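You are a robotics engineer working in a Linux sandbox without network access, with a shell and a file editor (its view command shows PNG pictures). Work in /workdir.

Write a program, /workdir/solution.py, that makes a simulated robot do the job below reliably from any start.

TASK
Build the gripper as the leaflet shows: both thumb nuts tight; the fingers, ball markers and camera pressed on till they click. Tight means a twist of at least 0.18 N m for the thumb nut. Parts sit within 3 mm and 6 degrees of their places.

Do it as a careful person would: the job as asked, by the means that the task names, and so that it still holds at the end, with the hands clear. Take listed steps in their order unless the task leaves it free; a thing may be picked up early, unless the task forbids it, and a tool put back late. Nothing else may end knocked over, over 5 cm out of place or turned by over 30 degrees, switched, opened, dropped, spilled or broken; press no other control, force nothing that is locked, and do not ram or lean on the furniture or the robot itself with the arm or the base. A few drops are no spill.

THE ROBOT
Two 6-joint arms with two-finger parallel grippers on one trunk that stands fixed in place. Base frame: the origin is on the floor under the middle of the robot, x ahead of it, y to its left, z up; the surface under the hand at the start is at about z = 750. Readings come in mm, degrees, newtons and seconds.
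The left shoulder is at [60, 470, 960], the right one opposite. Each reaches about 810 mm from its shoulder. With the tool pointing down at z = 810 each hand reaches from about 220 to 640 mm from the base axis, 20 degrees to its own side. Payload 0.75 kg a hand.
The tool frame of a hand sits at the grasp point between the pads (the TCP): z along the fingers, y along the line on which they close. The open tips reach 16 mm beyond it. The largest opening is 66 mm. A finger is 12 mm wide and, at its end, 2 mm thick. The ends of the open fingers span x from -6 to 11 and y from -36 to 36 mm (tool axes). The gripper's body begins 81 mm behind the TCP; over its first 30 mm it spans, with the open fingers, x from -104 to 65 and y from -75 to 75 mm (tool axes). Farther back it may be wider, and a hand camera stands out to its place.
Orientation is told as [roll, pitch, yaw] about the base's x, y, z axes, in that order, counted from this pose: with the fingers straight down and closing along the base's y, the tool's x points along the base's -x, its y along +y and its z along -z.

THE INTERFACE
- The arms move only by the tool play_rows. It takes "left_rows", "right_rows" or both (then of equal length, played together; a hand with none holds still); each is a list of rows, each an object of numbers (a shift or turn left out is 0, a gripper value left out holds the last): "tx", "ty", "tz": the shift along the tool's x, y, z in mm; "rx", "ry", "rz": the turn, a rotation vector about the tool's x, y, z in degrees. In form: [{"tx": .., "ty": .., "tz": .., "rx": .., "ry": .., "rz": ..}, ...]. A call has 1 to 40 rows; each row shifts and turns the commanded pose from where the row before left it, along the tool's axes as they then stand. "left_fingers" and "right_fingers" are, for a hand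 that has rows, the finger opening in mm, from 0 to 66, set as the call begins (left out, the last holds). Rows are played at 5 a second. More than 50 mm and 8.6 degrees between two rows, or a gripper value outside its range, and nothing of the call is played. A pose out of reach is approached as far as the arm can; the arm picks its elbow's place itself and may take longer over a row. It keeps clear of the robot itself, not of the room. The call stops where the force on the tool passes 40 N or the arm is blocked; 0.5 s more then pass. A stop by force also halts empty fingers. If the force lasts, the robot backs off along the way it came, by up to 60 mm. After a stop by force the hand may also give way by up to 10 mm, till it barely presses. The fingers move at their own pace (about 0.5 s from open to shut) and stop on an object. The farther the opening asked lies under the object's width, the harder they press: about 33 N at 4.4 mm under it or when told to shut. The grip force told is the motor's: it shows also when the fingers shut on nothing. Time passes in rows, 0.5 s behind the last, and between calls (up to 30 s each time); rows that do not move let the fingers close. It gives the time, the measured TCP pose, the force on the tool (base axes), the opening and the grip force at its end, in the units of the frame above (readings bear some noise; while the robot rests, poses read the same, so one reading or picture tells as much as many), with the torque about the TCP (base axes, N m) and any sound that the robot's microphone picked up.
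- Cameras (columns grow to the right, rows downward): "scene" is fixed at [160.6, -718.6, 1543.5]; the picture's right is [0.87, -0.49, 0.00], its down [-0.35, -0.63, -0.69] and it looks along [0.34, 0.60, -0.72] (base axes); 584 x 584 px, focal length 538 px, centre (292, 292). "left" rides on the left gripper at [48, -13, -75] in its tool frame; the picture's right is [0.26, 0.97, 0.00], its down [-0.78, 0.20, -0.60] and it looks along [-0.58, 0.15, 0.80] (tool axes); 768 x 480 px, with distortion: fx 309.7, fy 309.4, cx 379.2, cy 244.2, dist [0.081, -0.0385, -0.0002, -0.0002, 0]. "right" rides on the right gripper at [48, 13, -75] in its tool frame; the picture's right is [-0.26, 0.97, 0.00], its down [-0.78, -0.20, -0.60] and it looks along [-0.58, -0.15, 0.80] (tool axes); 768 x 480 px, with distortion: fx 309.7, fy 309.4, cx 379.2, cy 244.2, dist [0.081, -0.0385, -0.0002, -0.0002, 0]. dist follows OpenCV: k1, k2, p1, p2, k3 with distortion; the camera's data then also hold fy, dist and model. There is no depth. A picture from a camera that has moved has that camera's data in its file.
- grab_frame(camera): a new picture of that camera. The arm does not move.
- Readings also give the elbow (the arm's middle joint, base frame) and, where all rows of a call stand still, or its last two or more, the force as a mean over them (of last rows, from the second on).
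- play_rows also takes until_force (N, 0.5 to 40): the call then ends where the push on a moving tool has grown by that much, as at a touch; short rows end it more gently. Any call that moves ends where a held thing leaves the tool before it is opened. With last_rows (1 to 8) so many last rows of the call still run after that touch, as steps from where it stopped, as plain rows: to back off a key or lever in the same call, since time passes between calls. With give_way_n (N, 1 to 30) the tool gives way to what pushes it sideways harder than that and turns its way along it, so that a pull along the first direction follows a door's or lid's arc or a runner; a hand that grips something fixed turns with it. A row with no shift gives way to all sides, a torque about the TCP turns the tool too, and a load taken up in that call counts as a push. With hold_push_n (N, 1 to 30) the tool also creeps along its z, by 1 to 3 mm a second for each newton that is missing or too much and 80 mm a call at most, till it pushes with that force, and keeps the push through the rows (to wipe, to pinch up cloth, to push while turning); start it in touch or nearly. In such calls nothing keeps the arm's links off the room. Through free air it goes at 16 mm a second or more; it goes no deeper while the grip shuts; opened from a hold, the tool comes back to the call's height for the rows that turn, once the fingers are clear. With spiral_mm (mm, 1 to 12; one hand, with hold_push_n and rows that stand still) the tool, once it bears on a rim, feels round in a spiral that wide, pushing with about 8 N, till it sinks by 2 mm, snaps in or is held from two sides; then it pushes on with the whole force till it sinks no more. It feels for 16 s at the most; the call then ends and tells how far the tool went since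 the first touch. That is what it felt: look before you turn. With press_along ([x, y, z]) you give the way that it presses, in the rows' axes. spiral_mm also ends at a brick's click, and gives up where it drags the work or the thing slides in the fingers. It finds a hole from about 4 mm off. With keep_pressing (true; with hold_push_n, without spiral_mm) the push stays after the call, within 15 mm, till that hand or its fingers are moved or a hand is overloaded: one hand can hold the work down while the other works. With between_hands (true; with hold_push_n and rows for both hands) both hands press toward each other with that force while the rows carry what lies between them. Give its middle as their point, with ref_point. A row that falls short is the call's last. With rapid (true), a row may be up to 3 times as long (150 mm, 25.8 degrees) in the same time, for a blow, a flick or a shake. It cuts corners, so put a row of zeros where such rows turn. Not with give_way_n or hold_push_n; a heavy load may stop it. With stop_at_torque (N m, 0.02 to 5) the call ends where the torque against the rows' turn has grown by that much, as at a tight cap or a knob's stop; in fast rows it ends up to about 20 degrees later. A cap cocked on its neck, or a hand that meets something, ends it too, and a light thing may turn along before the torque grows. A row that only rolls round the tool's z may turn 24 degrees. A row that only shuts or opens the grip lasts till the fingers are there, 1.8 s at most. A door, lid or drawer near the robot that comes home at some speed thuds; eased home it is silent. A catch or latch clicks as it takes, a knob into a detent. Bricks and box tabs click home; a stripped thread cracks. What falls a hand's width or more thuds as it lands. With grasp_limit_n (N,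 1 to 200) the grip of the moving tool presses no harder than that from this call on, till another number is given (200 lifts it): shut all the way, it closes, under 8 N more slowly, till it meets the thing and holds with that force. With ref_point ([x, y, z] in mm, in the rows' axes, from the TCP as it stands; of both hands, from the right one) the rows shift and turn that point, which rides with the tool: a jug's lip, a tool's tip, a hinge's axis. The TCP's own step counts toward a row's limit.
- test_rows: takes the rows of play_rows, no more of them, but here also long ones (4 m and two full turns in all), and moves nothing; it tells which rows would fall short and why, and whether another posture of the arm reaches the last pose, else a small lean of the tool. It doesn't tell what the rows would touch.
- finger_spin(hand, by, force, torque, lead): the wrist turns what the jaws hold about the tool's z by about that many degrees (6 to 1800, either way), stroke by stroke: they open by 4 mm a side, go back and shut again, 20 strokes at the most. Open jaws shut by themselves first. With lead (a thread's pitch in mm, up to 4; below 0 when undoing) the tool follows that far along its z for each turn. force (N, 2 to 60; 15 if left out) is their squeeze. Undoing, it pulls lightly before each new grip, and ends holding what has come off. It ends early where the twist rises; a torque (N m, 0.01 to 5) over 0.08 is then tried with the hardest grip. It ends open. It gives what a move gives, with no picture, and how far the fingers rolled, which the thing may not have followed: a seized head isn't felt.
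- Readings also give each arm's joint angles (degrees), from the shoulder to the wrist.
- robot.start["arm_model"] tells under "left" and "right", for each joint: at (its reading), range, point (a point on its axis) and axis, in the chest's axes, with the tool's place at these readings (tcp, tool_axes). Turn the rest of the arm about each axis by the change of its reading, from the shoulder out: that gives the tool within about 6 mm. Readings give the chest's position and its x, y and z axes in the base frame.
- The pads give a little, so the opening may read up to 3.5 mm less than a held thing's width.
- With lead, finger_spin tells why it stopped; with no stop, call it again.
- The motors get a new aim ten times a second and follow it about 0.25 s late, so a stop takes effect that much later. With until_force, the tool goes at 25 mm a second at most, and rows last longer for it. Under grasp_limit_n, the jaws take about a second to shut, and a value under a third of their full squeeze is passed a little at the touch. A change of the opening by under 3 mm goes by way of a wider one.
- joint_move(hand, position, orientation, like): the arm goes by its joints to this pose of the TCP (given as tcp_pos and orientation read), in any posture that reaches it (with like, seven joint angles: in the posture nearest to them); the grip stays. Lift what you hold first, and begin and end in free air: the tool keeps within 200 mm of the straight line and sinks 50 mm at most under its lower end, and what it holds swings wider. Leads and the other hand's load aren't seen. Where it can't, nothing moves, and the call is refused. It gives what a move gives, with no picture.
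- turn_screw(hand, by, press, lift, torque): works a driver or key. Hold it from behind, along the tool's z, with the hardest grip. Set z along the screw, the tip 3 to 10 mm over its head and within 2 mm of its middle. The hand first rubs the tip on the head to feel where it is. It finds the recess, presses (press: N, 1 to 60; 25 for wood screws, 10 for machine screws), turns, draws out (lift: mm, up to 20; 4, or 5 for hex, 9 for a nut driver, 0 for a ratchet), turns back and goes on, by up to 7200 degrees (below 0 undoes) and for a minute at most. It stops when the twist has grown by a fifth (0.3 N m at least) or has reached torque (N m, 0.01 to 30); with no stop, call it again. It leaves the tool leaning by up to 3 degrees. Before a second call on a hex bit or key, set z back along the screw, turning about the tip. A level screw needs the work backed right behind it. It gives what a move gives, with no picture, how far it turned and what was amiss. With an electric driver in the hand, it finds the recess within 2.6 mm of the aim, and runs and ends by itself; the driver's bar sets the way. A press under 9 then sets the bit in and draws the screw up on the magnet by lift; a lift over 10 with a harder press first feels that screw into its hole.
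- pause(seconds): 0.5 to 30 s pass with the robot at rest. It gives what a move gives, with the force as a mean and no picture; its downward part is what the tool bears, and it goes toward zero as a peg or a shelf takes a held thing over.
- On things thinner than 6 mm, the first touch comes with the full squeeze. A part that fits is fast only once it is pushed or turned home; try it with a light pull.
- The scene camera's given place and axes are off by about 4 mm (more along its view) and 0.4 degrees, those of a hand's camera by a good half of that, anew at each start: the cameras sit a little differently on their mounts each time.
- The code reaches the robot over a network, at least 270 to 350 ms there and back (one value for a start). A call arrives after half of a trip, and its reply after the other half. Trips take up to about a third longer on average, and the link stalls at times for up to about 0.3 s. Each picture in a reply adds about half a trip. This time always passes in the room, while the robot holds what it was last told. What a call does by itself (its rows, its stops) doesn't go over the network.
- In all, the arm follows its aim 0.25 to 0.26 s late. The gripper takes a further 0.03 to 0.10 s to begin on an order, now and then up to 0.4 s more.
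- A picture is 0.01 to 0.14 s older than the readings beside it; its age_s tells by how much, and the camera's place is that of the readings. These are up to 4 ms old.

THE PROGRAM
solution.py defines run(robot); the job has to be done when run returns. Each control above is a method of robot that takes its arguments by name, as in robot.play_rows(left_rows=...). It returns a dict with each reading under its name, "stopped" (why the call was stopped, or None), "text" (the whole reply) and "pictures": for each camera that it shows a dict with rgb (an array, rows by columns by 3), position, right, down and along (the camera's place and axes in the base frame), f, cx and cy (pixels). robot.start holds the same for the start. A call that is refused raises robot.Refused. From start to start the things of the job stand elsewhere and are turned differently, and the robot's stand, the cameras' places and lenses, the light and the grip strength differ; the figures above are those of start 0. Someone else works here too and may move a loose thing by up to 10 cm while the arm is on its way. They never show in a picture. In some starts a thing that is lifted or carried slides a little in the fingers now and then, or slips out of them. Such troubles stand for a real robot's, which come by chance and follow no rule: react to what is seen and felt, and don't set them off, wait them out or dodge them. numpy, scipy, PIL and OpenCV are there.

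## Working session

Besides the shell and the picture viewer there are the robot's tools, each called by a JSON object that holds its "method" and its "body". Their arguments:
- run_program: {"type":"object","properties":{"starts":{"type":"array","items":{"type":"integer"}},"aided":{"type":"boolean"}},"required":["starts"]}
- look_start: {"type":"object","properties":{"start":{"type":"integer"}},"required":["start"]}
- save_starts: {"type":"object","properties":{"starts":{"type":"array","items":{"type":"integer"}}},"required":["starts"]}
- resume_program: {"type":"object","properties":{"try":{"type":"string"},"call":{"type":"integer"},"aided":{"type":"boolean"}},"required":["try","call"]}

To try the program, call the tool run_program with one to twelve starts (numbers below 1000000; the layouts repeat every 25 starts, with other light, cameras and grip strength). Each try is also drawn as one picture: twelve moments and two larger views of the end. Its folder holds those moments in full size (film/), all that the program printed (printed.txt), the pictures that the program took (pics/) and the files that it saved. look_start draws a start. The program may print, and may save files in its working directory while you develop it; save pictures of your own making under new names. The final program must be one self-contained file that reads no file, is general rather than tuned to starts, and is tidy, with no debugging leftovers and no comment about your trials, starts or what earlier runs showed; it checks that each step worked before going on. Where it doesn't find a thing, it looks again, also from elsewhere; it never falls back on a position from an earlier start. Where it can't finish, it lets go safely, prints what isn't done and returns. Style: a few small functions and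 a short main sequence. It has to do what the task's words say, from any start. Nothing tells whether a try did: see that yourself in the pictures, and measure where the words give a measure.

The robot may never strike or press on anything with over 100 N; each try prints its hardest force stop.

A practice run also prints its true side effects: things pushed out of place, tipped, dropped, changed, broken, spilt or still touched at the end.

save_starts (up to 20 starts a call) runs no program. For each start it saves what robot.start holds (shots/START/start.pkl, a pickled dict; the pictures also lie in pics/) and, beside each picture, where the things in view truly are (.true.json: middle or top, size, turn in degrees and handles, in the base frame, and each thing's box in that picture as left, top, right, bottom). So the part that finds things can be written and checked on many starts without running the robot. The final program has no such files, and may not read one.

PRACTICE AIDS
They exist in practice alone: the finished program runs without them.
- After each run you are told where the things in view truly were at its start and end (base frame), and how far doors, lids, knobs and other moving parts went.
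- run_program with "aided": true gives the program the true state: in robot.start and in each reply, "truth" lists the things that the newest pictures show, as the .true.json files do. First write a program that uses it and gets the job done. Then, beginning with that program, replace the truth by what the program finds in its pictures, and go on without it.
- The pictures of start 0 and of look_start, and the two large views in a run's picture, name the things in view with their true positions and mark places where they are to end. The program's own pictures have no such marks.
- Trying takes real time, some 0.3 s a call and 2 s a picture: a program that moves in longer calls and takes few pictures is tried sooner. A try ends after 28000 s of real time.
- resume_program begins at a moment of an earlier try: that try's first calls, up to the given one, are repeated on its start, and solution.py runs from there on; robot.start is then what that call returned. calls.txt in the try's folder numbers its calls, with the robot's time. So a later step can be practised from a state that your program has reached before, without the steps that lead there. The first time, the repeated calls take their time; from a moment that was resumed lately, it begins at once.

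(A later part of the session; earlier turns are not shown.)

```bash
cd /workdir; cat src/a_geom.py src/b_shape.py src/d_see.py
```

```text
import itertools

import cv2
import numpy as np
from scipy import ndimage
from scipy.spatial.transform import Rotation

# ---------------------------------------------------------------- poses (4 x 4 matrices; mm and degrees)


def shift(x=0.0, y=0.0, z=0.0):
    pose = np.eye(4)
    pose[:3, 3] = x, y, z
    return pose


def turn(x=0.0, y=0.0, z=0.0):
    pose = np.eye(4)
    pose[:3, :3] = cv2.Rodrigues(np.radians([x, y, z], dtype=float))[0]
    return pose


def inv(pose):
    out = np.eye(4)
    out[:3, :3] = pose[:3, :3].T
    out[:3, 3] = -pose[:3, :3].T @ pose[:3, 3]
    return out


def apply(pose, points):
    return np.asarray(points, float) @ pose[:3, :3].T + pose[:3, 3]


def rotvec(pose):
    return Rotation.from_matrix(pose[:3, :3]).as_rotvec(degrees=True)


def twist(pose):
    return np.r_[pose[:3, 3], rotvec(pose)]


def untwist(six):
    return shift(*six[:3]) @ turn(*six[3:])


def norm(vector):
    return float(np.linalg.norm(vector))


def heading(vector):
    return float(np.degrees(np.arctan2(vector[1], vector[0])))


def wrap(angle, period=360.0):
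    return (angle + period / 2) % period - period / 2


def gap_between(a, b):
    """Distance and angle between two poses."""
    step = twist(inv(a) @ b)
    return norm(step[:3]), norm(step[3:])


def blend(a, b, part):
    return a @ untwist(twist(inv(a) @ b) * part)


DOWN = turn(y=180)

# ---------------------------------------------------------------- shapes

CORNER, ROUND, RIM = range(3)
PAINTS = ("metal", "black", "white", "brass", "orange", "red", "blue", "green", "teeth")


class Shape:
    """A rigid thing: convex solids that hide what is behind them, and the edges that a camera sees."""

    def __init__(self, pitch=2.5):
        self.pitch, self.edges, self.spots, self.solids, self.blocks = pitch, [], [], [], []

    def edge(self, point, tangent, face_a, face_b, radius, paint, weight, kind=CORNER):
        if weight:
            self.edges.append((*point, *tangent, *face_a, *face_b, radius, PAINTS.index(paint), weight, kind))

    def line(self, start, end, face_a, face_b, radius, paint, weight, kind=CORNER):
        start, end = np.array(start, float), np.array(end, float)
        count = max(1, round(norm(end - start) / self.pitch))
        for part in (np.arange(count) + 0.5) / count:
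            self.edge(start + part * (end - start), (end - start) / norm(end - start),
                      face_a, face_b, radius, paint, weight, kind)

    def circle(self, x, y, z, radius, up, out, paint, weight, kind=CORNER):
        for angle in np.linspace(0, 2 * np.pi, max(10, round(2 * np.pi * radius / self.pitch)), endpoint=False):
            c, s = np.cos(angle), np.sin(angle)
            self.edge((x + radius * c, y + radius * s, z), (-s, c, 0), (0, 0, up), (out * c, out * s, 0),
                      0, paint, weight, kind)

    def solid(self, low, high, round_sides=False):
        low, high = np.array(low, float), np.array(high, float)
        middle, half = (low + high) / 2, (high - low) / 2
        ways = np.r_[np.eye(3), np.array([[1, 1, 0], [1, -1, 0]]) / np.sqrt(2)]
        reach = np.r_[half, [half[0] if round_sides else (half[0] + half[1]) / np.sqrt(2)] * 2]
        self.solids.append(np.c_[ways, ways @ middle, reach])
        self.blocks.append((*middle, *half, round_sides))

    def box(self, xs, ys, zs, paint, radius=0.0, weight=1.0, foot=1.0, spots=True):
        low, high = np.array([xs, ys, zs], float).T
        self.solid(low, high)
        for a, b, c in ((0, 1, 2), (1, 2, 0), (2, 0, 1)):
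            for side_b, side_c in itertools.product((-1, 1), repeat=2):
                face_b, face_c = side_b * np.eye(3)[b], side_c * np.eye(3)[c]
                middle = (low + high) / 2 + (face_b + face_c) * ((high - low) / 2 - radius)
                along = np.eye(3)[a] * ((high - low)[a] / 2 - radius)
                share = foot if (face_b + face_c)[2] < 0 else 1
                self.line(middle - along, middle + along, face_b, face_c, radius, paint, weight * share)
            if spots:
                steps = [np.linspace(-1, 1, 2 * max(2, int((high - low)[k] / 12)) + 1)[1::2] for k in (b, c)]
                for side, u, v in itertools.product((-1, 1), *steps):
                    unit = side * np.eye(3)[a] + u * np.eye(3)[b] + v * np.eye(3)[c]
                    self.spot((low + high) / 2 + unit * (high - low) / 2, side * np.eye(3)[a], paint)

    def spot(self, point, face, paint):
        self.spots.append((*point, *face, PAINTS.index(paint)))

    def rod(self, x, y, zs, radius, paint, weight=1.0, top=1.0, foot=1.0):
        self.solid((x - radius, y - radius, zs[0]), (x + radius, y + radius, zs[1]), True)
        self.circle(x, y, zs[1], radius, 1, 1, paint, weight * top)
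        self.circle(x, y, zs[0], radius, -1, 1, paint, weight * foot)
        for ends in (zs, zs[::-1]):
            self.line((x, y, ends[0]), (x, y, ends[1]), (0, 0, 0), (0, 0, 0), radius, paint, weight, ROUND)
        for angle in np.arange(8) * np.pi / 4:
            out = np.array([np.cos(angle), np.sin(angle), 0])
            self.spot((x, y, zs[1]) + 0.75 * radius * out, (0, 0, 1), paint)
            self.spot((x, y, zs[0]) + 0.75 * radius * out, (0, 0, -1), paint)
            self.spot((x, y, np.mean(zs)) + radius * out, out, paint)

    def peg(self, x, y, zs, radius, tip, paint, weight=1.0):
        """A rod whose last 3 mm taper to the radius `tip`."""
        self.rod(x, y, (zs[0], zs[1] - 3), radius, paint, weight, top=0)
        self.solid((x - tip, y - tip, zs[1] - 3), (x + tip, y + tip, zs[1]), True)
        self.circle(x, y, zs[1], tip, 1, 1, paint, weight)

    def ball(self, z, radius, paint, weight=1.0):
        self.solid(np.array([0, 0, z]) - 0.8 * radius, np.array([0, 0, z]) + 0.8 * radius, True)
        for way in ball_directions(40):
            self.edge((0, 0, z), way, (0, 0, 0), (0, 0, 0), radius, paint, 0.6 * weight, ROUND)
        for way in ball_directions(16):
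            self.spot((0, 0, z) + radius * way, way, paint)

    def hole(self, x, y, z, radius, paint, weight=1.0, up=1):
        self.circle(x, y, z, radius, up, -1, paint, weight, RIM)

    def window(self, xs, ys, z, paint, weight=1.0, up=1):
        for k, inward in ((0, 1), (1, -1)):
            self.line((xs[k], ys[0], z), (xs[k], ys[1], z), (0, 0, up), (inward, 0, 0), 0, paint, weight, RIM)
            self.line((xs[0], ys[k], z), (xs[1], ys[k], z), (0, 0, up), (0, inward, 0), 0, paint, weight, RIM)

    def finish(self):
        """Pack the lists into arrays and drop edges that lie flat against another solid."""
        self.edges, self.spots, self.solids, self.blocks = map(np.array, (self.edges, self.spots, self.solids, self.blocks))
        point, face_a, face_b, radius = self.edges[:, :3], self.edges[:, 6:9], self.edges[:, 9:12], self.edges[:, 12:13]
        corner = point + radius * (face_a + face_b)
        a, b = self.inside(corner + 0.2 * (face_a - face_b)), self.inside(corner + 0.2 * (face_b - face_a))
        both = self.inside(corner + 0.2 * (face_a + face_b))
        seam = (self.edges[:, 15] == CORNER) & (((a | b) & ~both) | (a & b))
        self.edges = self.edges[~seam]
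        self.low = (self.blocks[:, :3] - self.blocks[:, 3:6]).min(0)
        self.high = (self.blocks[:, :3] + self.blocks[:, 3:6]).max(0)
        self.middle = (self.low + self.high) / 2
        return self

    def inside(self, points):
        along = np.einsum("nk,spk->nsp", points, self.solids[..., :3]) - self.solids[..., 3]
        return (np.abs(along) < self.solids[..., 4]).all(2).any(1)

    def hides(self, points, eye):
        """Which points (own axes) lie behind a solid, as seen from `eye`."""
        ways = self.solids[..., :3].reshape(-1, 3)
        start = ways @ eye - self.solids[..., 3].ravel()
        reach = np.maximum(self.solids[..., 4].ravel() - 0.45, 0.1)
        rate = 1 / ((points - eye) @ ways.T + 1e-9)
        middle, half = (-start * rate).reshape(len(points), -1, 5), np.abs(reach * rate).reshape(len(points), -1, 5)
        enter, leave = (middle - half).max(2), (middle + half).min(2)
        return ((enter < leave) & (enter < 0.997) & (leave > 0)).any(1)


def ball_directions(count):
    height = 1 - (2 * np.arange(count) + 1) / count
    angle = 2.39996 * np.arange(count)
    return np.c_[np.sqrt(1 - height ** 2) * np.cos(angle), np.sqrt(1 - height ** 2) * np.sin(angle), height]


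# ---------------------------------------------------------------- seeing

# For each paint: the mix of the (logarithmic) colour channels that is higher on it than around it.
PAINT_MIX = np.array([[0, 0, 0], [-0.6, -0.6, -0.6], [0, 0, 0], [0.6, 0.6, -1.2], [1.3, -0.3, -1], [1.6, -0.8, -0.8],
                      [-1.3, 0, 1.3], [-1.4, 2.4, -1], [0, 0, 0]], np.float32)


class Shot:
    """A hand camera's picture without its distortion, and the camera's pose."""

    def __init__(self, picture, pose, blocked=None):
        self.pose = pose
        self.focal = np.array([picture["f"], picture.get("fy", picture["f"])])
        self.centre = np.array([picture["cx"], picture["cy"]], float)
        matrix = np.array([[self.focal[0], 0, self.centre[0]], [0, self.focal[1], self.centre[1]], [0, 0, 1]])
        size = picture["rgb"].shape[1::-1]
        maps = cv2.initUndistortRectifyMap(matrix, np.array(picture.get("dist", [0] * 5), float), None, matrix, size, cv2.CV_32FC1)
        self.rgb = cv2.remap(picture["rgb"].astype(np.float32), *maps, cv2.INTER_CUBIC, borderMode=cv2.BORDER_REPLICATE).clip(0, 255)
        self.smooth = cv2.GaussianBlur(self.rgb, (0, 0), 0.6)
        self.free = (maps[0] > 3) & (maps[0] < size[0] - 4) & (maps[1] > 3) & (maps[1] < size[1] - 4)
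        self.free[:3] = self.free[-3:] = self.free[:, :3] = self.free[:, -3:] = False
        grey = self.smooth.mean(2)
        self.grain = max(0.5, 1.5 * float(np.median(np.abs(np.diff(grey[::4], axis=1)))))

    def pixels(self, points):
        """Pixels of points given in the camera's axes."""
        return points[..., :2] / np.maximum(points[..., 2:], 1.0) * self.focal + self.centre

    def sees(self, pixels):
        column = pixels[..., 0].round().clip(0, self.free.shape[1] - 1).astype(int)
        row = pixels[..., 1].round().clip(0, self.free.shape[0] - 1).astype(int)
        return self.free[row, column]

    def cover(self, points, margin):
        """Mark the outline of these points (camera's axes) as hidden."""
        mask = np.zeros(self.free.shape, np.uint8)
        hull = cv2.convexHull(self.pixels(points[points[:, 2] > 4]).round().astype(np.int32))
        cv2.fillConvexPoly(mask, hull, 1)
        cv2.polylines(mask, [hull], True, 1, 2 * margin)
        self.free &= mask == 0


def outline(shot, shape, pose, others=(), every=1):
    """The edge points of a shape that the shot should show: points, pixels, outward normals, paints, weights."""
    local = inv(shot.pose) @ pose
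    eye = inv(local)[:3, 3]
    edges = shape.edges[::every]
    point, tangent, face_a, face_b = edges[:, :3], edges[:, 3:6], edges[:, 6:9], edges[:, 9:12]
    radius, paint, weight, kind = edges[:, 12:].T
    ray = point - eye
    ray /= np.linalg.norm(ray, axis=1, keepdims=True)
    across = np.cross(tangent, ray)
    length = np.linalg.norm(across, axis=1)
    across /= length[:, None] + 1e-9
    facing_a, facing_b = -(face_a * ray).sum(1), -(face_b * ray).sum(1)
    outward = np.where((kind == RIM)[:, None], face_b, face_a + face_b)
    across[(across * outward).sum(1) < 0] *= -1
    crease = (np.minimum(facing_a, facing_b) > 0.06) & (kind == CORNER)
    point = point + radius[:, None] * np.where(crease[:, None], outward / np.sqrt(2), across)
    shown = np.where(kind == RIM, facing_a > 0.1, (np.maximum(facing_a, facing_b) > 0) | (kind == ROUND)) & (length > 0.15)
    seen = apply(local, point)
    pixels = shot.pixels(seen)
    keep = np.flatnonzero(shown & (seen[:, 2] > 15) & shot.sees(pixels))
    if len(keep):
        keep = keep[~shape.hides(point[keep], eye)]
    for other, other_pose in others:
        if len(keep):
            to_other = inv(other_pose) @ pose
            keep = keep[~other.hides(apply(to_other, point[keep]), apply(to_other, eye))]
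    normal = (across[keep] @ local[:3, :3].T)[:, :2]
    normal /= np.linalg.norm(normal, axis=1, keepdims=True) + 1e-9
    weight = weight * length * np.where(crease, 0.35, 1.0)
    paint = np.where(crease | (kind == RIM) & (facing_b > 0), 0, paint).astype(int)
    return point[keep], pixels[keep], normal, paint[keep], weight[keep]


def edge_peaks(shot, pixels, normal, paint, span):
    """Along each normal: the offsets of the picture's edges, and how well each suits the paint (0 to 1)."""
    steps = np.arange(-span - 3, span + 4, dtype=np.float32)
    profile = 0
    for aside in (-1.0, 0.0, 1.0):
        grid = (pixels + aside * normal[:, ::-1] * (1, -1))[:, None] + steps[:, None] * normal[:, None]
        profile = profile + cv2.remap(shot.smooth, grid.astype(np.float32), None, cv2.INTER_CUBIC, borderMode=cv2.BORDER_REPLICATE) / 3
    slope = np.sqrt(((profile[:, 2:] - profile[:, :-2]) ** 2).mean(2)) / 2
    before, here, after = slope[:, 1:-3], slope[:, 2:-2], slope[:, 3:-1]
    offset = steps[3:-3] + 0.5 * (after - before) / np.maximum(2 * here - before - after, 1e-6)
    rise = np.maximum(here - 0.8 * np.minimum(slope[:, :-4], slope[:, 4:]), 0)
    fit = ((here >= before) & (here > after)) * rise ** 2 / (rise ** 2 + (1.2 * shot.grain + 0.012 * profile[:, 3:-3].mean(2)) ** 2)
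    mix = PAINT_MIX[paint]
    tone = np.einsum("nsk,nk->ns", np.log(profile.clip(0) + 12), mix)
    suits = ((tone[:, 1:-5] - tone[:, 5:-1]) / 0.3).clip(0.03, 1)
    return offset.clip(-span - 1, span + 1), fit * np.where(mix.any(1)[:, None], suits, 1) * (1 + here / 60) / 1.3


def pixel_rates(shot, pose, points, normal):
    """How far edge points move along their normals for each mm and degree that the pose moves (own axes)."""
    local = inv(shot.pose) @ pose
    seen = apply(local, points)
    pull = normal * shot.focal / seen[:, 2:]
    pull = np.c_[pull, -(pull * seen[:, :2]).sum(1) / seen[:, 2]] @ local[:3, :3]
    return np.c_[pull, np.radians(np.cross(points, pull))]


def belief(pose, *spreads, axes=None):
    """A prior: the pose, and its stiffness from six spreads (mm, degrees) along its own or the given axes."""
    rotation = np.eye(3) if axes is None else pose[:3, :3].T @ axes[:3, :3]
    both = np.kron(np.eye(2), rotation)
    return pose, both @ np.diag(1 / np.square(spreads)) @ both.T


def refine(shot, members, pose, prior, others=(), spans=(7, 4, 2)):
    """Fit a rigid group of (shape, pose in the group) to the shot's edges. Gives pose, match (0 to 1) and stiffness."""
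    match, stiffness = 0.0, prior[1]
    for span in spans:
        parts = []
        for shape, place in members:
            hiding = [(s, pose @ p) for s, p in members if p is not place] + list(others)
            points, *rest = outline(shot, shape, pose @ place, hiding)
            parts.append((apply(place, points), *rest))
        points, pixels, normal, paint, weight = map(np.concatenate, zip(*parts))
        if len(points) < 8:
            return pose, 0.0, prior[1]
        offset, fit = edge_peaks(shot, pixels, normal, paint, span)
        rates = pixel_rates(shot, pose, points, normal)
        off_prior, step = twist(inv(prior[0]) @ pose), np.zeros(6)
        for width in np.geomspace(0.6 * span, max(0.8, 0.25 * span), 5):
            near = fit * np.exp(-0.5 * ((offset - (rates @ step)[:, None]) / width) ** 2)
            total = near.sum(1)
            trust = weight * total / (total + 0.15) / (1.5 + 0.5 * width ** 2)
            stiffness = rates.T @ (rates * trust[:, None]) + prior[1]
            step = np.linalg.solve(stiffness, rates.T @ (trust * (near * offset).sum(1) / (total + 1e-9)) - prior[1] @ off_prior)
        pose = pose @ untwist(step)
        hit = (fit * np.exp(-0.5 * (offset - (rates @ step)[:, None]) ** 2)).max(1).clip(0, 1)
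        match = float(hit @ weight / (weight.sum() + 3))
    return pose, match, stiffness
```

```bash
cd /workdir; cat dev/env0.py dev/models0.py dev/fitdim.py dev/old_arm.py
```

```text
import os,sys,pickle,json
os.chdir('/workdir')
for f in('src/a_geom.py','src/b_shape.py','src/d_see.py','dev/models0.py'):exec(open(f).read())
np.set_printoptions(precision=2,suppress=True,linewidth=170)
def mkshot(v):
    sh=Shot(v['pic'],campose(v['pic']))
    T=v['T']
    for k in(-1,1):
        pts=np.array([[x,k*y,z] for x,y,z in((-6,33,16),(11,33,16),(11,36,16),(-6,36,16),(32,33,-45),(-32,33,-45),(32,55,-45),(-32,55,-45),(25,33,-70),(25,55,-70),(-25,33,-70))])
        sh.cover(apply(inv(sh.pose)@T,pts),5)
    return sh
def multi(sh,mem,P0,spread=(20,20,20,5,5,8),n=14,amp=8,yaws=(0,)):
    rng=np.random.default_rng(0);best=None
    for i in range(n):
        P=shift(*(rng.normal(0,amp,3)*[1,1,.3]*(i>0)))@P0@turn(z=yaws[i%len(yaws)])
        r=refine(sh,mem,P,belief(P,*spread),spans=(16,10,6,3,2))
        if best is None or r[1]>best[1]:best=r
    return best
PAR=dict(
base=dict(t=8,px=75,pw=10,pl=25,ph=42,pr=1.,sr=3,st=2,sh=77,po=18,pi=14.5,poh=18,sy=24,sox=29,soy=5,six=25.5,siy=2,soh=20,cy=-47,cw=9,ch=24,gw=4,gh=36,mx=50,my=47,mr=9,mh=12,mp=3.5,mt=2.5,mph=24),
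deck=dict(f=6,rx=50,ry=23,ix=15,iy=10,ih=17,hx=75,hr=3.5,cr=5),
cover=dict(hx=75,hr=3.5,cr=7.5,x0=9,x1=47,y0=10,y1=24,h=7),
rack=dict(y0=-5,y1=5,ty=-7,h=10,px=22,pw=5,pv=5,ph=27,gw=4,gh=41,L=30,py=0),
finger=dict(w=8,y0=-26.5,y1=8,h=24,u0=-7,u1=7,v0=-26.5,v1=-6.5,H=62,r=1.5,pd=9,p0=38,p1=60,pv=1),
camera=dict(x=17,y=12,h=30,r=1.5,lr=7,H=36,ir=5),
marker=dict(r=7.5,h=30,bz=43,br=8),
nut=dict(r=12.8,h=14,hr=3.3),
pinion=dict(r=10,h=10,hr=6,H=24,ir=3.8),
motor=dict(w=14,h=30,a=4,b=26,r=.8,br=8,bh=32,sr=3.5,st=2.3,H=54),
board=dict(x=25,y=1.5,h=30))
def make(name,p):
    globals().update(P=type('P',(),p));s=Shape(4 if name in('base','deck','cover') else 2.5)
    if name=='base':
        s.box((-105,105),(-60,60),(0,P.t),'metal',weight=.6,foot=.3)
        for k in(-1,1):
            s.box((k*P.px-P.pw,k*P.px+P.pw),(-P.pl,P.pl),(P.t,P.ph),'black',P.pr)
            s.peg(k*P.px,0,(P.ph,P.sh),P.sr,P.st,'metal')
            s.rod(k*P.mx,P.my,(P.t,P.mh),P.mr,'black');s.peg(k*P.mx,P.my,(P.mh,P.mph),P.mp,P.mt,'metal')
            for (ox,oy,ix,iy,y,h) in((P.po,P.po,P.pi,P.pi,0,P.poh),(P.sox,P.soy,P.six,P.siy,P.sy,P.soh)):
                s.box((-ox,ox),sorted((y+k*iy,y+k*oy)),(P.t,h),'black');s.box(sorted((k*ix,k*ox)),(y-iy,y+iy),(P.t,h),'black')
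        s.box((-P.cw,P.cw),(P.cy-P.cw,P.cy+P.cw),(P.t,P.ch),'black',P.pr);s.box((-P.gw,P.gw),(P.cy-P.gw,P.cy+P.gw),(P.ch,P.gh),'metal',.5)
    if name=='deck':
        s.box((-85,85),(-28,28),(0,P.f),'blue')
        for k in(-1,1):
            s.box(sorted((k*P.rx,k*85)),(-28,28),(P.f,17),'blue');s.box((-P.rx,P.rx),sorted((k*P.ry,k*28)),(P.f,17),'blue')
            s.box(sorted((k*P.ix,k*P.rx)),(-P.iy,P.iy),(P.f,P.ih),'blue');s.hole(k*P.hx,0,17,P.hr,'metal')
        s.hole(0,0,P.f,P.cr,'metal');s.edges=[e[:13]+((0,) if abs(e[0])<60 and abs(e[1])<26 else e[13:14])+e[14:] for e in s.edges]
    if name=='cover':
        s.box((-85,85),(-28,28),(0,P.h),'metal');s.hole(0,0,P.h,P.cr,'metal')
        for k in(-1,1):
            s.hole(k*P.hx,0,P.h,P.hr,'metal');s.window(sorted((k*P.x0,k*P.x1)),sorted((-k*P.y0,-k*P.y1)),P.h,'metal')
    if name=='rack':
        s.box((-P.L,P.L),(P.y0,P.y1),(0,P.h),'white');s.box((-P.px-P.pw,-P.px+P.pw),(P.py-P.pv,P.py+P.pv),(P.h,P.ph),'white',.5);s.box((-P.px-P.gw,-P.px+P.gw),(P.py-P.gw,P.py+P.gw),(P.ph,P.gh),'white',1)
    if name=='finger':
        s.box((-P.w,P.w),(P.y0,P.y1),(0,P.h),'orange',P.r/2);s.box((P.u0,P.u1),(P.v0,P.v1),(P.h,P.H),'orange',P.r);s.box((P.u1,P.pd),(P.v0+P.pv,P.v1-P.pv),(P.p0,P.p1),'black',.5)
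    if name=='camera':
        s.box((-P.x,P.x),(-P.y,P.y),(0,P.h),'red',P.r);s.rod(0,0,(P.h,P.H),P.lr,'black');s.hole(0,0,P.H,P.ir,'metal')
    if name=='marker':
        s.rod(0,0,(0,P.h),P.r,'black');s.ball(P.bz,P.br,'white')
    if name=='nut':
        s.rod(0,0,(0,P.h),P.r,'brass');s.hole(0,0,P.h,P.hr,'metal')
    if name=='pinion':
        s.rod(0,0,(0,P.h),P.r,'brass',.5);s.rod(0,0,(P.h,P.H),P.hr,'metal');s.hole(0,0,P.H,P.ir,'metal')
    if name=='motor':
        s.box((-P.w,P.w),(-P.w,P.w),(0,P.h),'metal',P.r);s.rod(0,0,(P.h,P.bh),P.br,'metal',.6);s.peg(0,0,(P.bh,P.H),P.sr,P.st,'metal')
        for z in(P.a,P.b):
            for k in range(4):
                R=turn(z=90*k)[:3,:3];s.line(R@(P.w,-12,z),R@(P.w,12,z),R@(1,0,0),(0,0,1 if z>10 else -1),0,'metal',1,RIM)
    if name=='board':
        s.box((-P.x,P.x),(-P.y,P.y),(0,P.h),'green')
    return s.finish()
def draw(shot,members,pose,box=None,n=500,gam=.7):
    im=(255*(shot.rgb/255)**gam).astype('uint8')[...,::-1].copy()
    px=np.concatenate([outline(shot,s,pose@p,[(a,pose@b) for a,b in members if b is not p])[1] for s,p in members])
    if not len(px):return np.zeros((n,n,3),'uint8')
    lo,hi=px.min(0),px.max(0);c=(lo+hi)/2;h=(hi-lo).max()/2+12;k=n/(2*h)
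    M=np.array([[-k,0,n/2+k*c[0]],[0,-k,n/2+k*c[1]]])
    im=cv2.warpAffine(im,M,(n,n),flags=cv2.INTER_CUBIC)
    for u in px@M[:,:2].T+M[:,2]:cv2.circle(im,tuple(np.round(u*16).astype(int)),18,(0,255,0),-1,cv2.LINE_AA,4)
    return im
def grid(L,cols):
    L=L+[L[0]*0]*(-len(L)%cols)
    return np.vstack([np.hstack(L[i:i+cols]) for i in range(0,len(L),cols)])
def campose(p):
    C=shift(*p['position']);C[:3,:3]=Rotation.from_matrix(np.array([p['right'],p['down'],p['along']]).T).as_matrix();return C
exec(open('/workdir/dev/env0.py').read())
import types
def views(name):
    V=[v for v in pickle.load(open('tmp/V8.pkl','rb')) if v['name']==name]
    if name in('pinion','motor'):
        V+=[v for v in pickle.load(open('tmp/V7.pkl','rb')) if v['name']==name]
        for v in V:
            if 'T' not in v:
                r=v['read'];T=shift(*r[v['side']+'_tcp_pos']);T[:3,:3]=Rotation.from_euler('xyz',r[v['side']+'_orientation'],degrees=True).as_matrix();v['T']=T@DOWN
    return V
def flat(S,d):  # model with same sample topology
    return S
def fit(name,free,par,yaws=(0,),iters=5,thr=.35,show=(0,1,2,3,4,5),n=420):
    V=views(name);S=make(name,par);D=[]
    for v in V:
        sh=mkshot(v);t=v['truth'];P0=shift(*t['centre'])@turn(z=t['yaw'])@shift(*-S.middle)
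        P,m,_=multi(sh,[(S,np.eye(4))],P0,yaws=yaws,spread=(20,20,8,3,3,6),n=16)
        D.append([sh,P,m,P0,v])
    print(name,'match',np.array([d[2] for d in D]))
    D=[d for d in D if d[2]>thr]
    for it in range(iters):
        S=make(name,par);H=np.eye(len(free))/1.5**2;g=np.zeros(len(free));dP=[]
        from scipy.spatial import cKDTree
        Sk=[make(name,{**par,k:par[k]+1e-3}) for k in free]
        for d in D:
            sh=d[0];pr=belief(d[3],20,20,8,3,3,6)
            d[1],d[2],_=refine(sh,[(S,np.eye(4))],d[1],pr,spans=(4,2));P=d[1]
            pts,px,nr,pa,w=outline(sh,S,P);span=5 if it<2 else 3;wid=[2.5,1.8,1.2,1,.8][min(it,4)]
            off,ft=edge_peaks(sh,px,nr,pa,span);near=ft*np.exp(-.5*(off/wid)**2);tot=near.sum(1);tr=w*tot/(tot+.15)/2;y=(near*off).sum(1)/(tot+1e-9)
            J=pixel_rates(sh,P,pts,nr);K=[]
            for s2 in Sk:
                p2=outline(sh,s2,P)[0];dist,i=cKDTree(p2).query(pts)
                mv=(p2[i]-pts)/1e-3*(dist<5e-3)[:,None];K.append((J[:,:3]*mv).sum(1))
            K=np.array(K).T;A=J.T@(J*tr[:,None])+pr[1];B=J.T@(K*tr[:,None]);b=J.T@(tr*y)-pr[1]@twist(inv(pr[0])@P)
            H+=K.T@(K*tr[:,None])-B.T@np.linalg.solve(A,B);g+=K.T@(tr*y)-B.T@np.linalg.solve(A,b)
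        st=np.linalg.solve(H,g)
        for k,s in zip(free,st):par[k]=par[k]+s*1.3+1e-5
    print({k:(round(float(par[k]),2),round(float(e),2)) for k,e in zip(free,np.sqrt(np.diag(np.linalg.inv(H))))},'match',np.mean([d[2] for d in D]).round(2))
    S=make(name,par)
    ims=[draw(D[i%len(D)][0],[(S,np.eye(4))],D[i%len(D)][1],n=n) for i in show]
    return D,ims
if __name__=='__main__':
    par={k:v+.0137 for k,v in PAR['base'].items()}
    D,ims=fit('base',[k for k in par if k not in('t','pr')],par,yaws=(0,180),iters=9,show=(9,10,20,21),n=900)
    cv2.imwrite('tmp/o.png',grid(ims,2))
    for sh,P,m,P0,v in D:
        if abs(twist(inv(P0)@P)[5])>90:P0=P0@turn(z=180)
        Tt=P0@inv(P)@v['T']
        print(v['start'],v['side'],round(m,2),'read',v['T'][:3,3],'rot',rotvec(v['T']@inv(DOWN)),'dpos',Tt[:3,3]-v['T'][:3,3],'drot world',rotvec(Tt@inv(v['T'])),'tool',rotvec(inv(v['T'])@Tt))

SHOULDER = {"left": np.array([60, 470, 960.0]), "right": np.array([60, -470, 960.0])}
SPIN = {"left": -1, "right": 1}
ELBOW_OUT, UPPER, FORE, HAND = 59.55, 300.0, 300.0, 199.75
def fk(side,q):
    s=SPIN[side]
    return shift(*SHOULDER[side])@turn(z=s*q[0])@turn(y=q[1])@shift(ELBOW_OUT,0,UPPER)@turn(y=q[2])@shift(z=FORE)@turn(z=s*q[3])@turn(y=q[4])@turn(z=s*q[5])@shift(z=HAND)
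def ik(side,T,reach=596):
    U=np.hypot(ELBOW_OUT,UPPER);UA=np.degrees(np.arctan2(ELBOW_OUT,UPPER))
    w=T[:3,3]-HAND*T[:3,2]-SHOULDER[side];d=norm(w)
    if d>reach or d<150:return None
    a1=heading(w);el=np.degrees(np.arctan2(np.hypot(w[0],w[1]),w[2]))
    b=np.degrees(np.arccos((U*U+d*d-300**2)/(2*U*d)));g=180-np.degrees(np.arccos((U*U+300**2-d*d)/(2*U*300)))
    q2=el-b-UA;q3=g+UA
    M=((turn(z=a1)@turn(y=q2+q3)).T@T)[:3,:3]
    q5=np.degrees(np.arccos(np.clip(M[2,2],-1,1)));q4=heading(M[:2,2]);q6=heading([-M[2,0],M[2,1]]);s=SPIN[side]
    q=np.array([s*a1,q2,q3,s*q4,q5,s*q6])
    if reach<600 and not(-100<q2<67 and abs(q4)<120 and 12<q5<121 and abs(q6)<168):return None
    return q
def pose_of(r,side):
    T=shift(*r[side+'_tcp_pos']);T[:3,:3]=Rotation.from_euler('xyz',r[side+'_orientation'],degrees=True).as_matrix()
    return T@DOWN
import pickle,time
LOG=open('log.txt','w');REC=[]
def log(*a):print(*a,file=LOG,flush=True)
class Arm:
    def __init__(s,robot,side):
        s.r=robot;s.side=side;s.last=robot.start;s.cmd=s.T=pose_of(s.last,side)
    def took(s,r,tag):
        s.last=r;s.T=pose_of(r,s.side)
        e=ik(s.side,s.cmd,605.8)-ik(s.side,s.T,605.8)
        log(s.side,tag,np.round(s.cmd[:3,3],1),'err',np.round(s.T[:3,3]-s.cmd[:3,3],1),'lag',np.round(e,2),r[s.side+'_force'],r['clock'],r['stopped'])
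        REC.append((s.side,tag,s.cmd,s.T,r[s.side+'_force'],r[s.side+'_ft_torque']))
        if r['stopped'] or gap_between(s.cmd,s.T)[0]>35:
            log(r['text']);s.cmd=s.T
    def play(s,poses,fingers=None,**kw):
        for k in range(0,len(poses),40):
            rows=[]
            for T in poses[k:k+40]:
                rows.append(dict(zip(('tx','ty','tz','rx','ry','rz'),map(float,twist(inv(s.cmd)@T)))));s.cmd=T
            a={s.side+'_rows':rows}
            if fingers is not None:a[s.side+'_fingers']=fingers
            s.took(s.r.play_rows(**a,**kw),'play')
    def go(s,T,step=45,**kw):
        q0=ik(s.side,s.cmd,605.8);q1=ik(s.side,T,605.8)
        for n in range(1,200):
            P=[fk(s.side,q0+(q1-q0)*i/n) for i in range(n+1)]
            G=np.array([gap_between(a,b) for a,b in zip(P,P[1:])])
            if G[:,0].max()<step and G[:,1].max()<8.4:break
        s.play(P[1:],**kw)
    def jm(s,T):
        o=Rotation.from_matrix((T@DOWN)[:3,:3]).as_euler('xyz',degrees=True);q=ik(s.side,T,605.8)
        s.cmd=T
        s.took(s.r.joint_move(hand=s.side,position=T[:3,3].tolist(),orientation=o.tolist(),like=[float(v) for v in np.insert(q,2,0)]),'jm')
def cam_in_tool(st,side):
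    p=st['pictures'][side];C=shift(*p['position']);C[:3,:3]=np.array([p['right'],p['down'],p['along']]).T
    return inv(pose_of(st,side))@C
```

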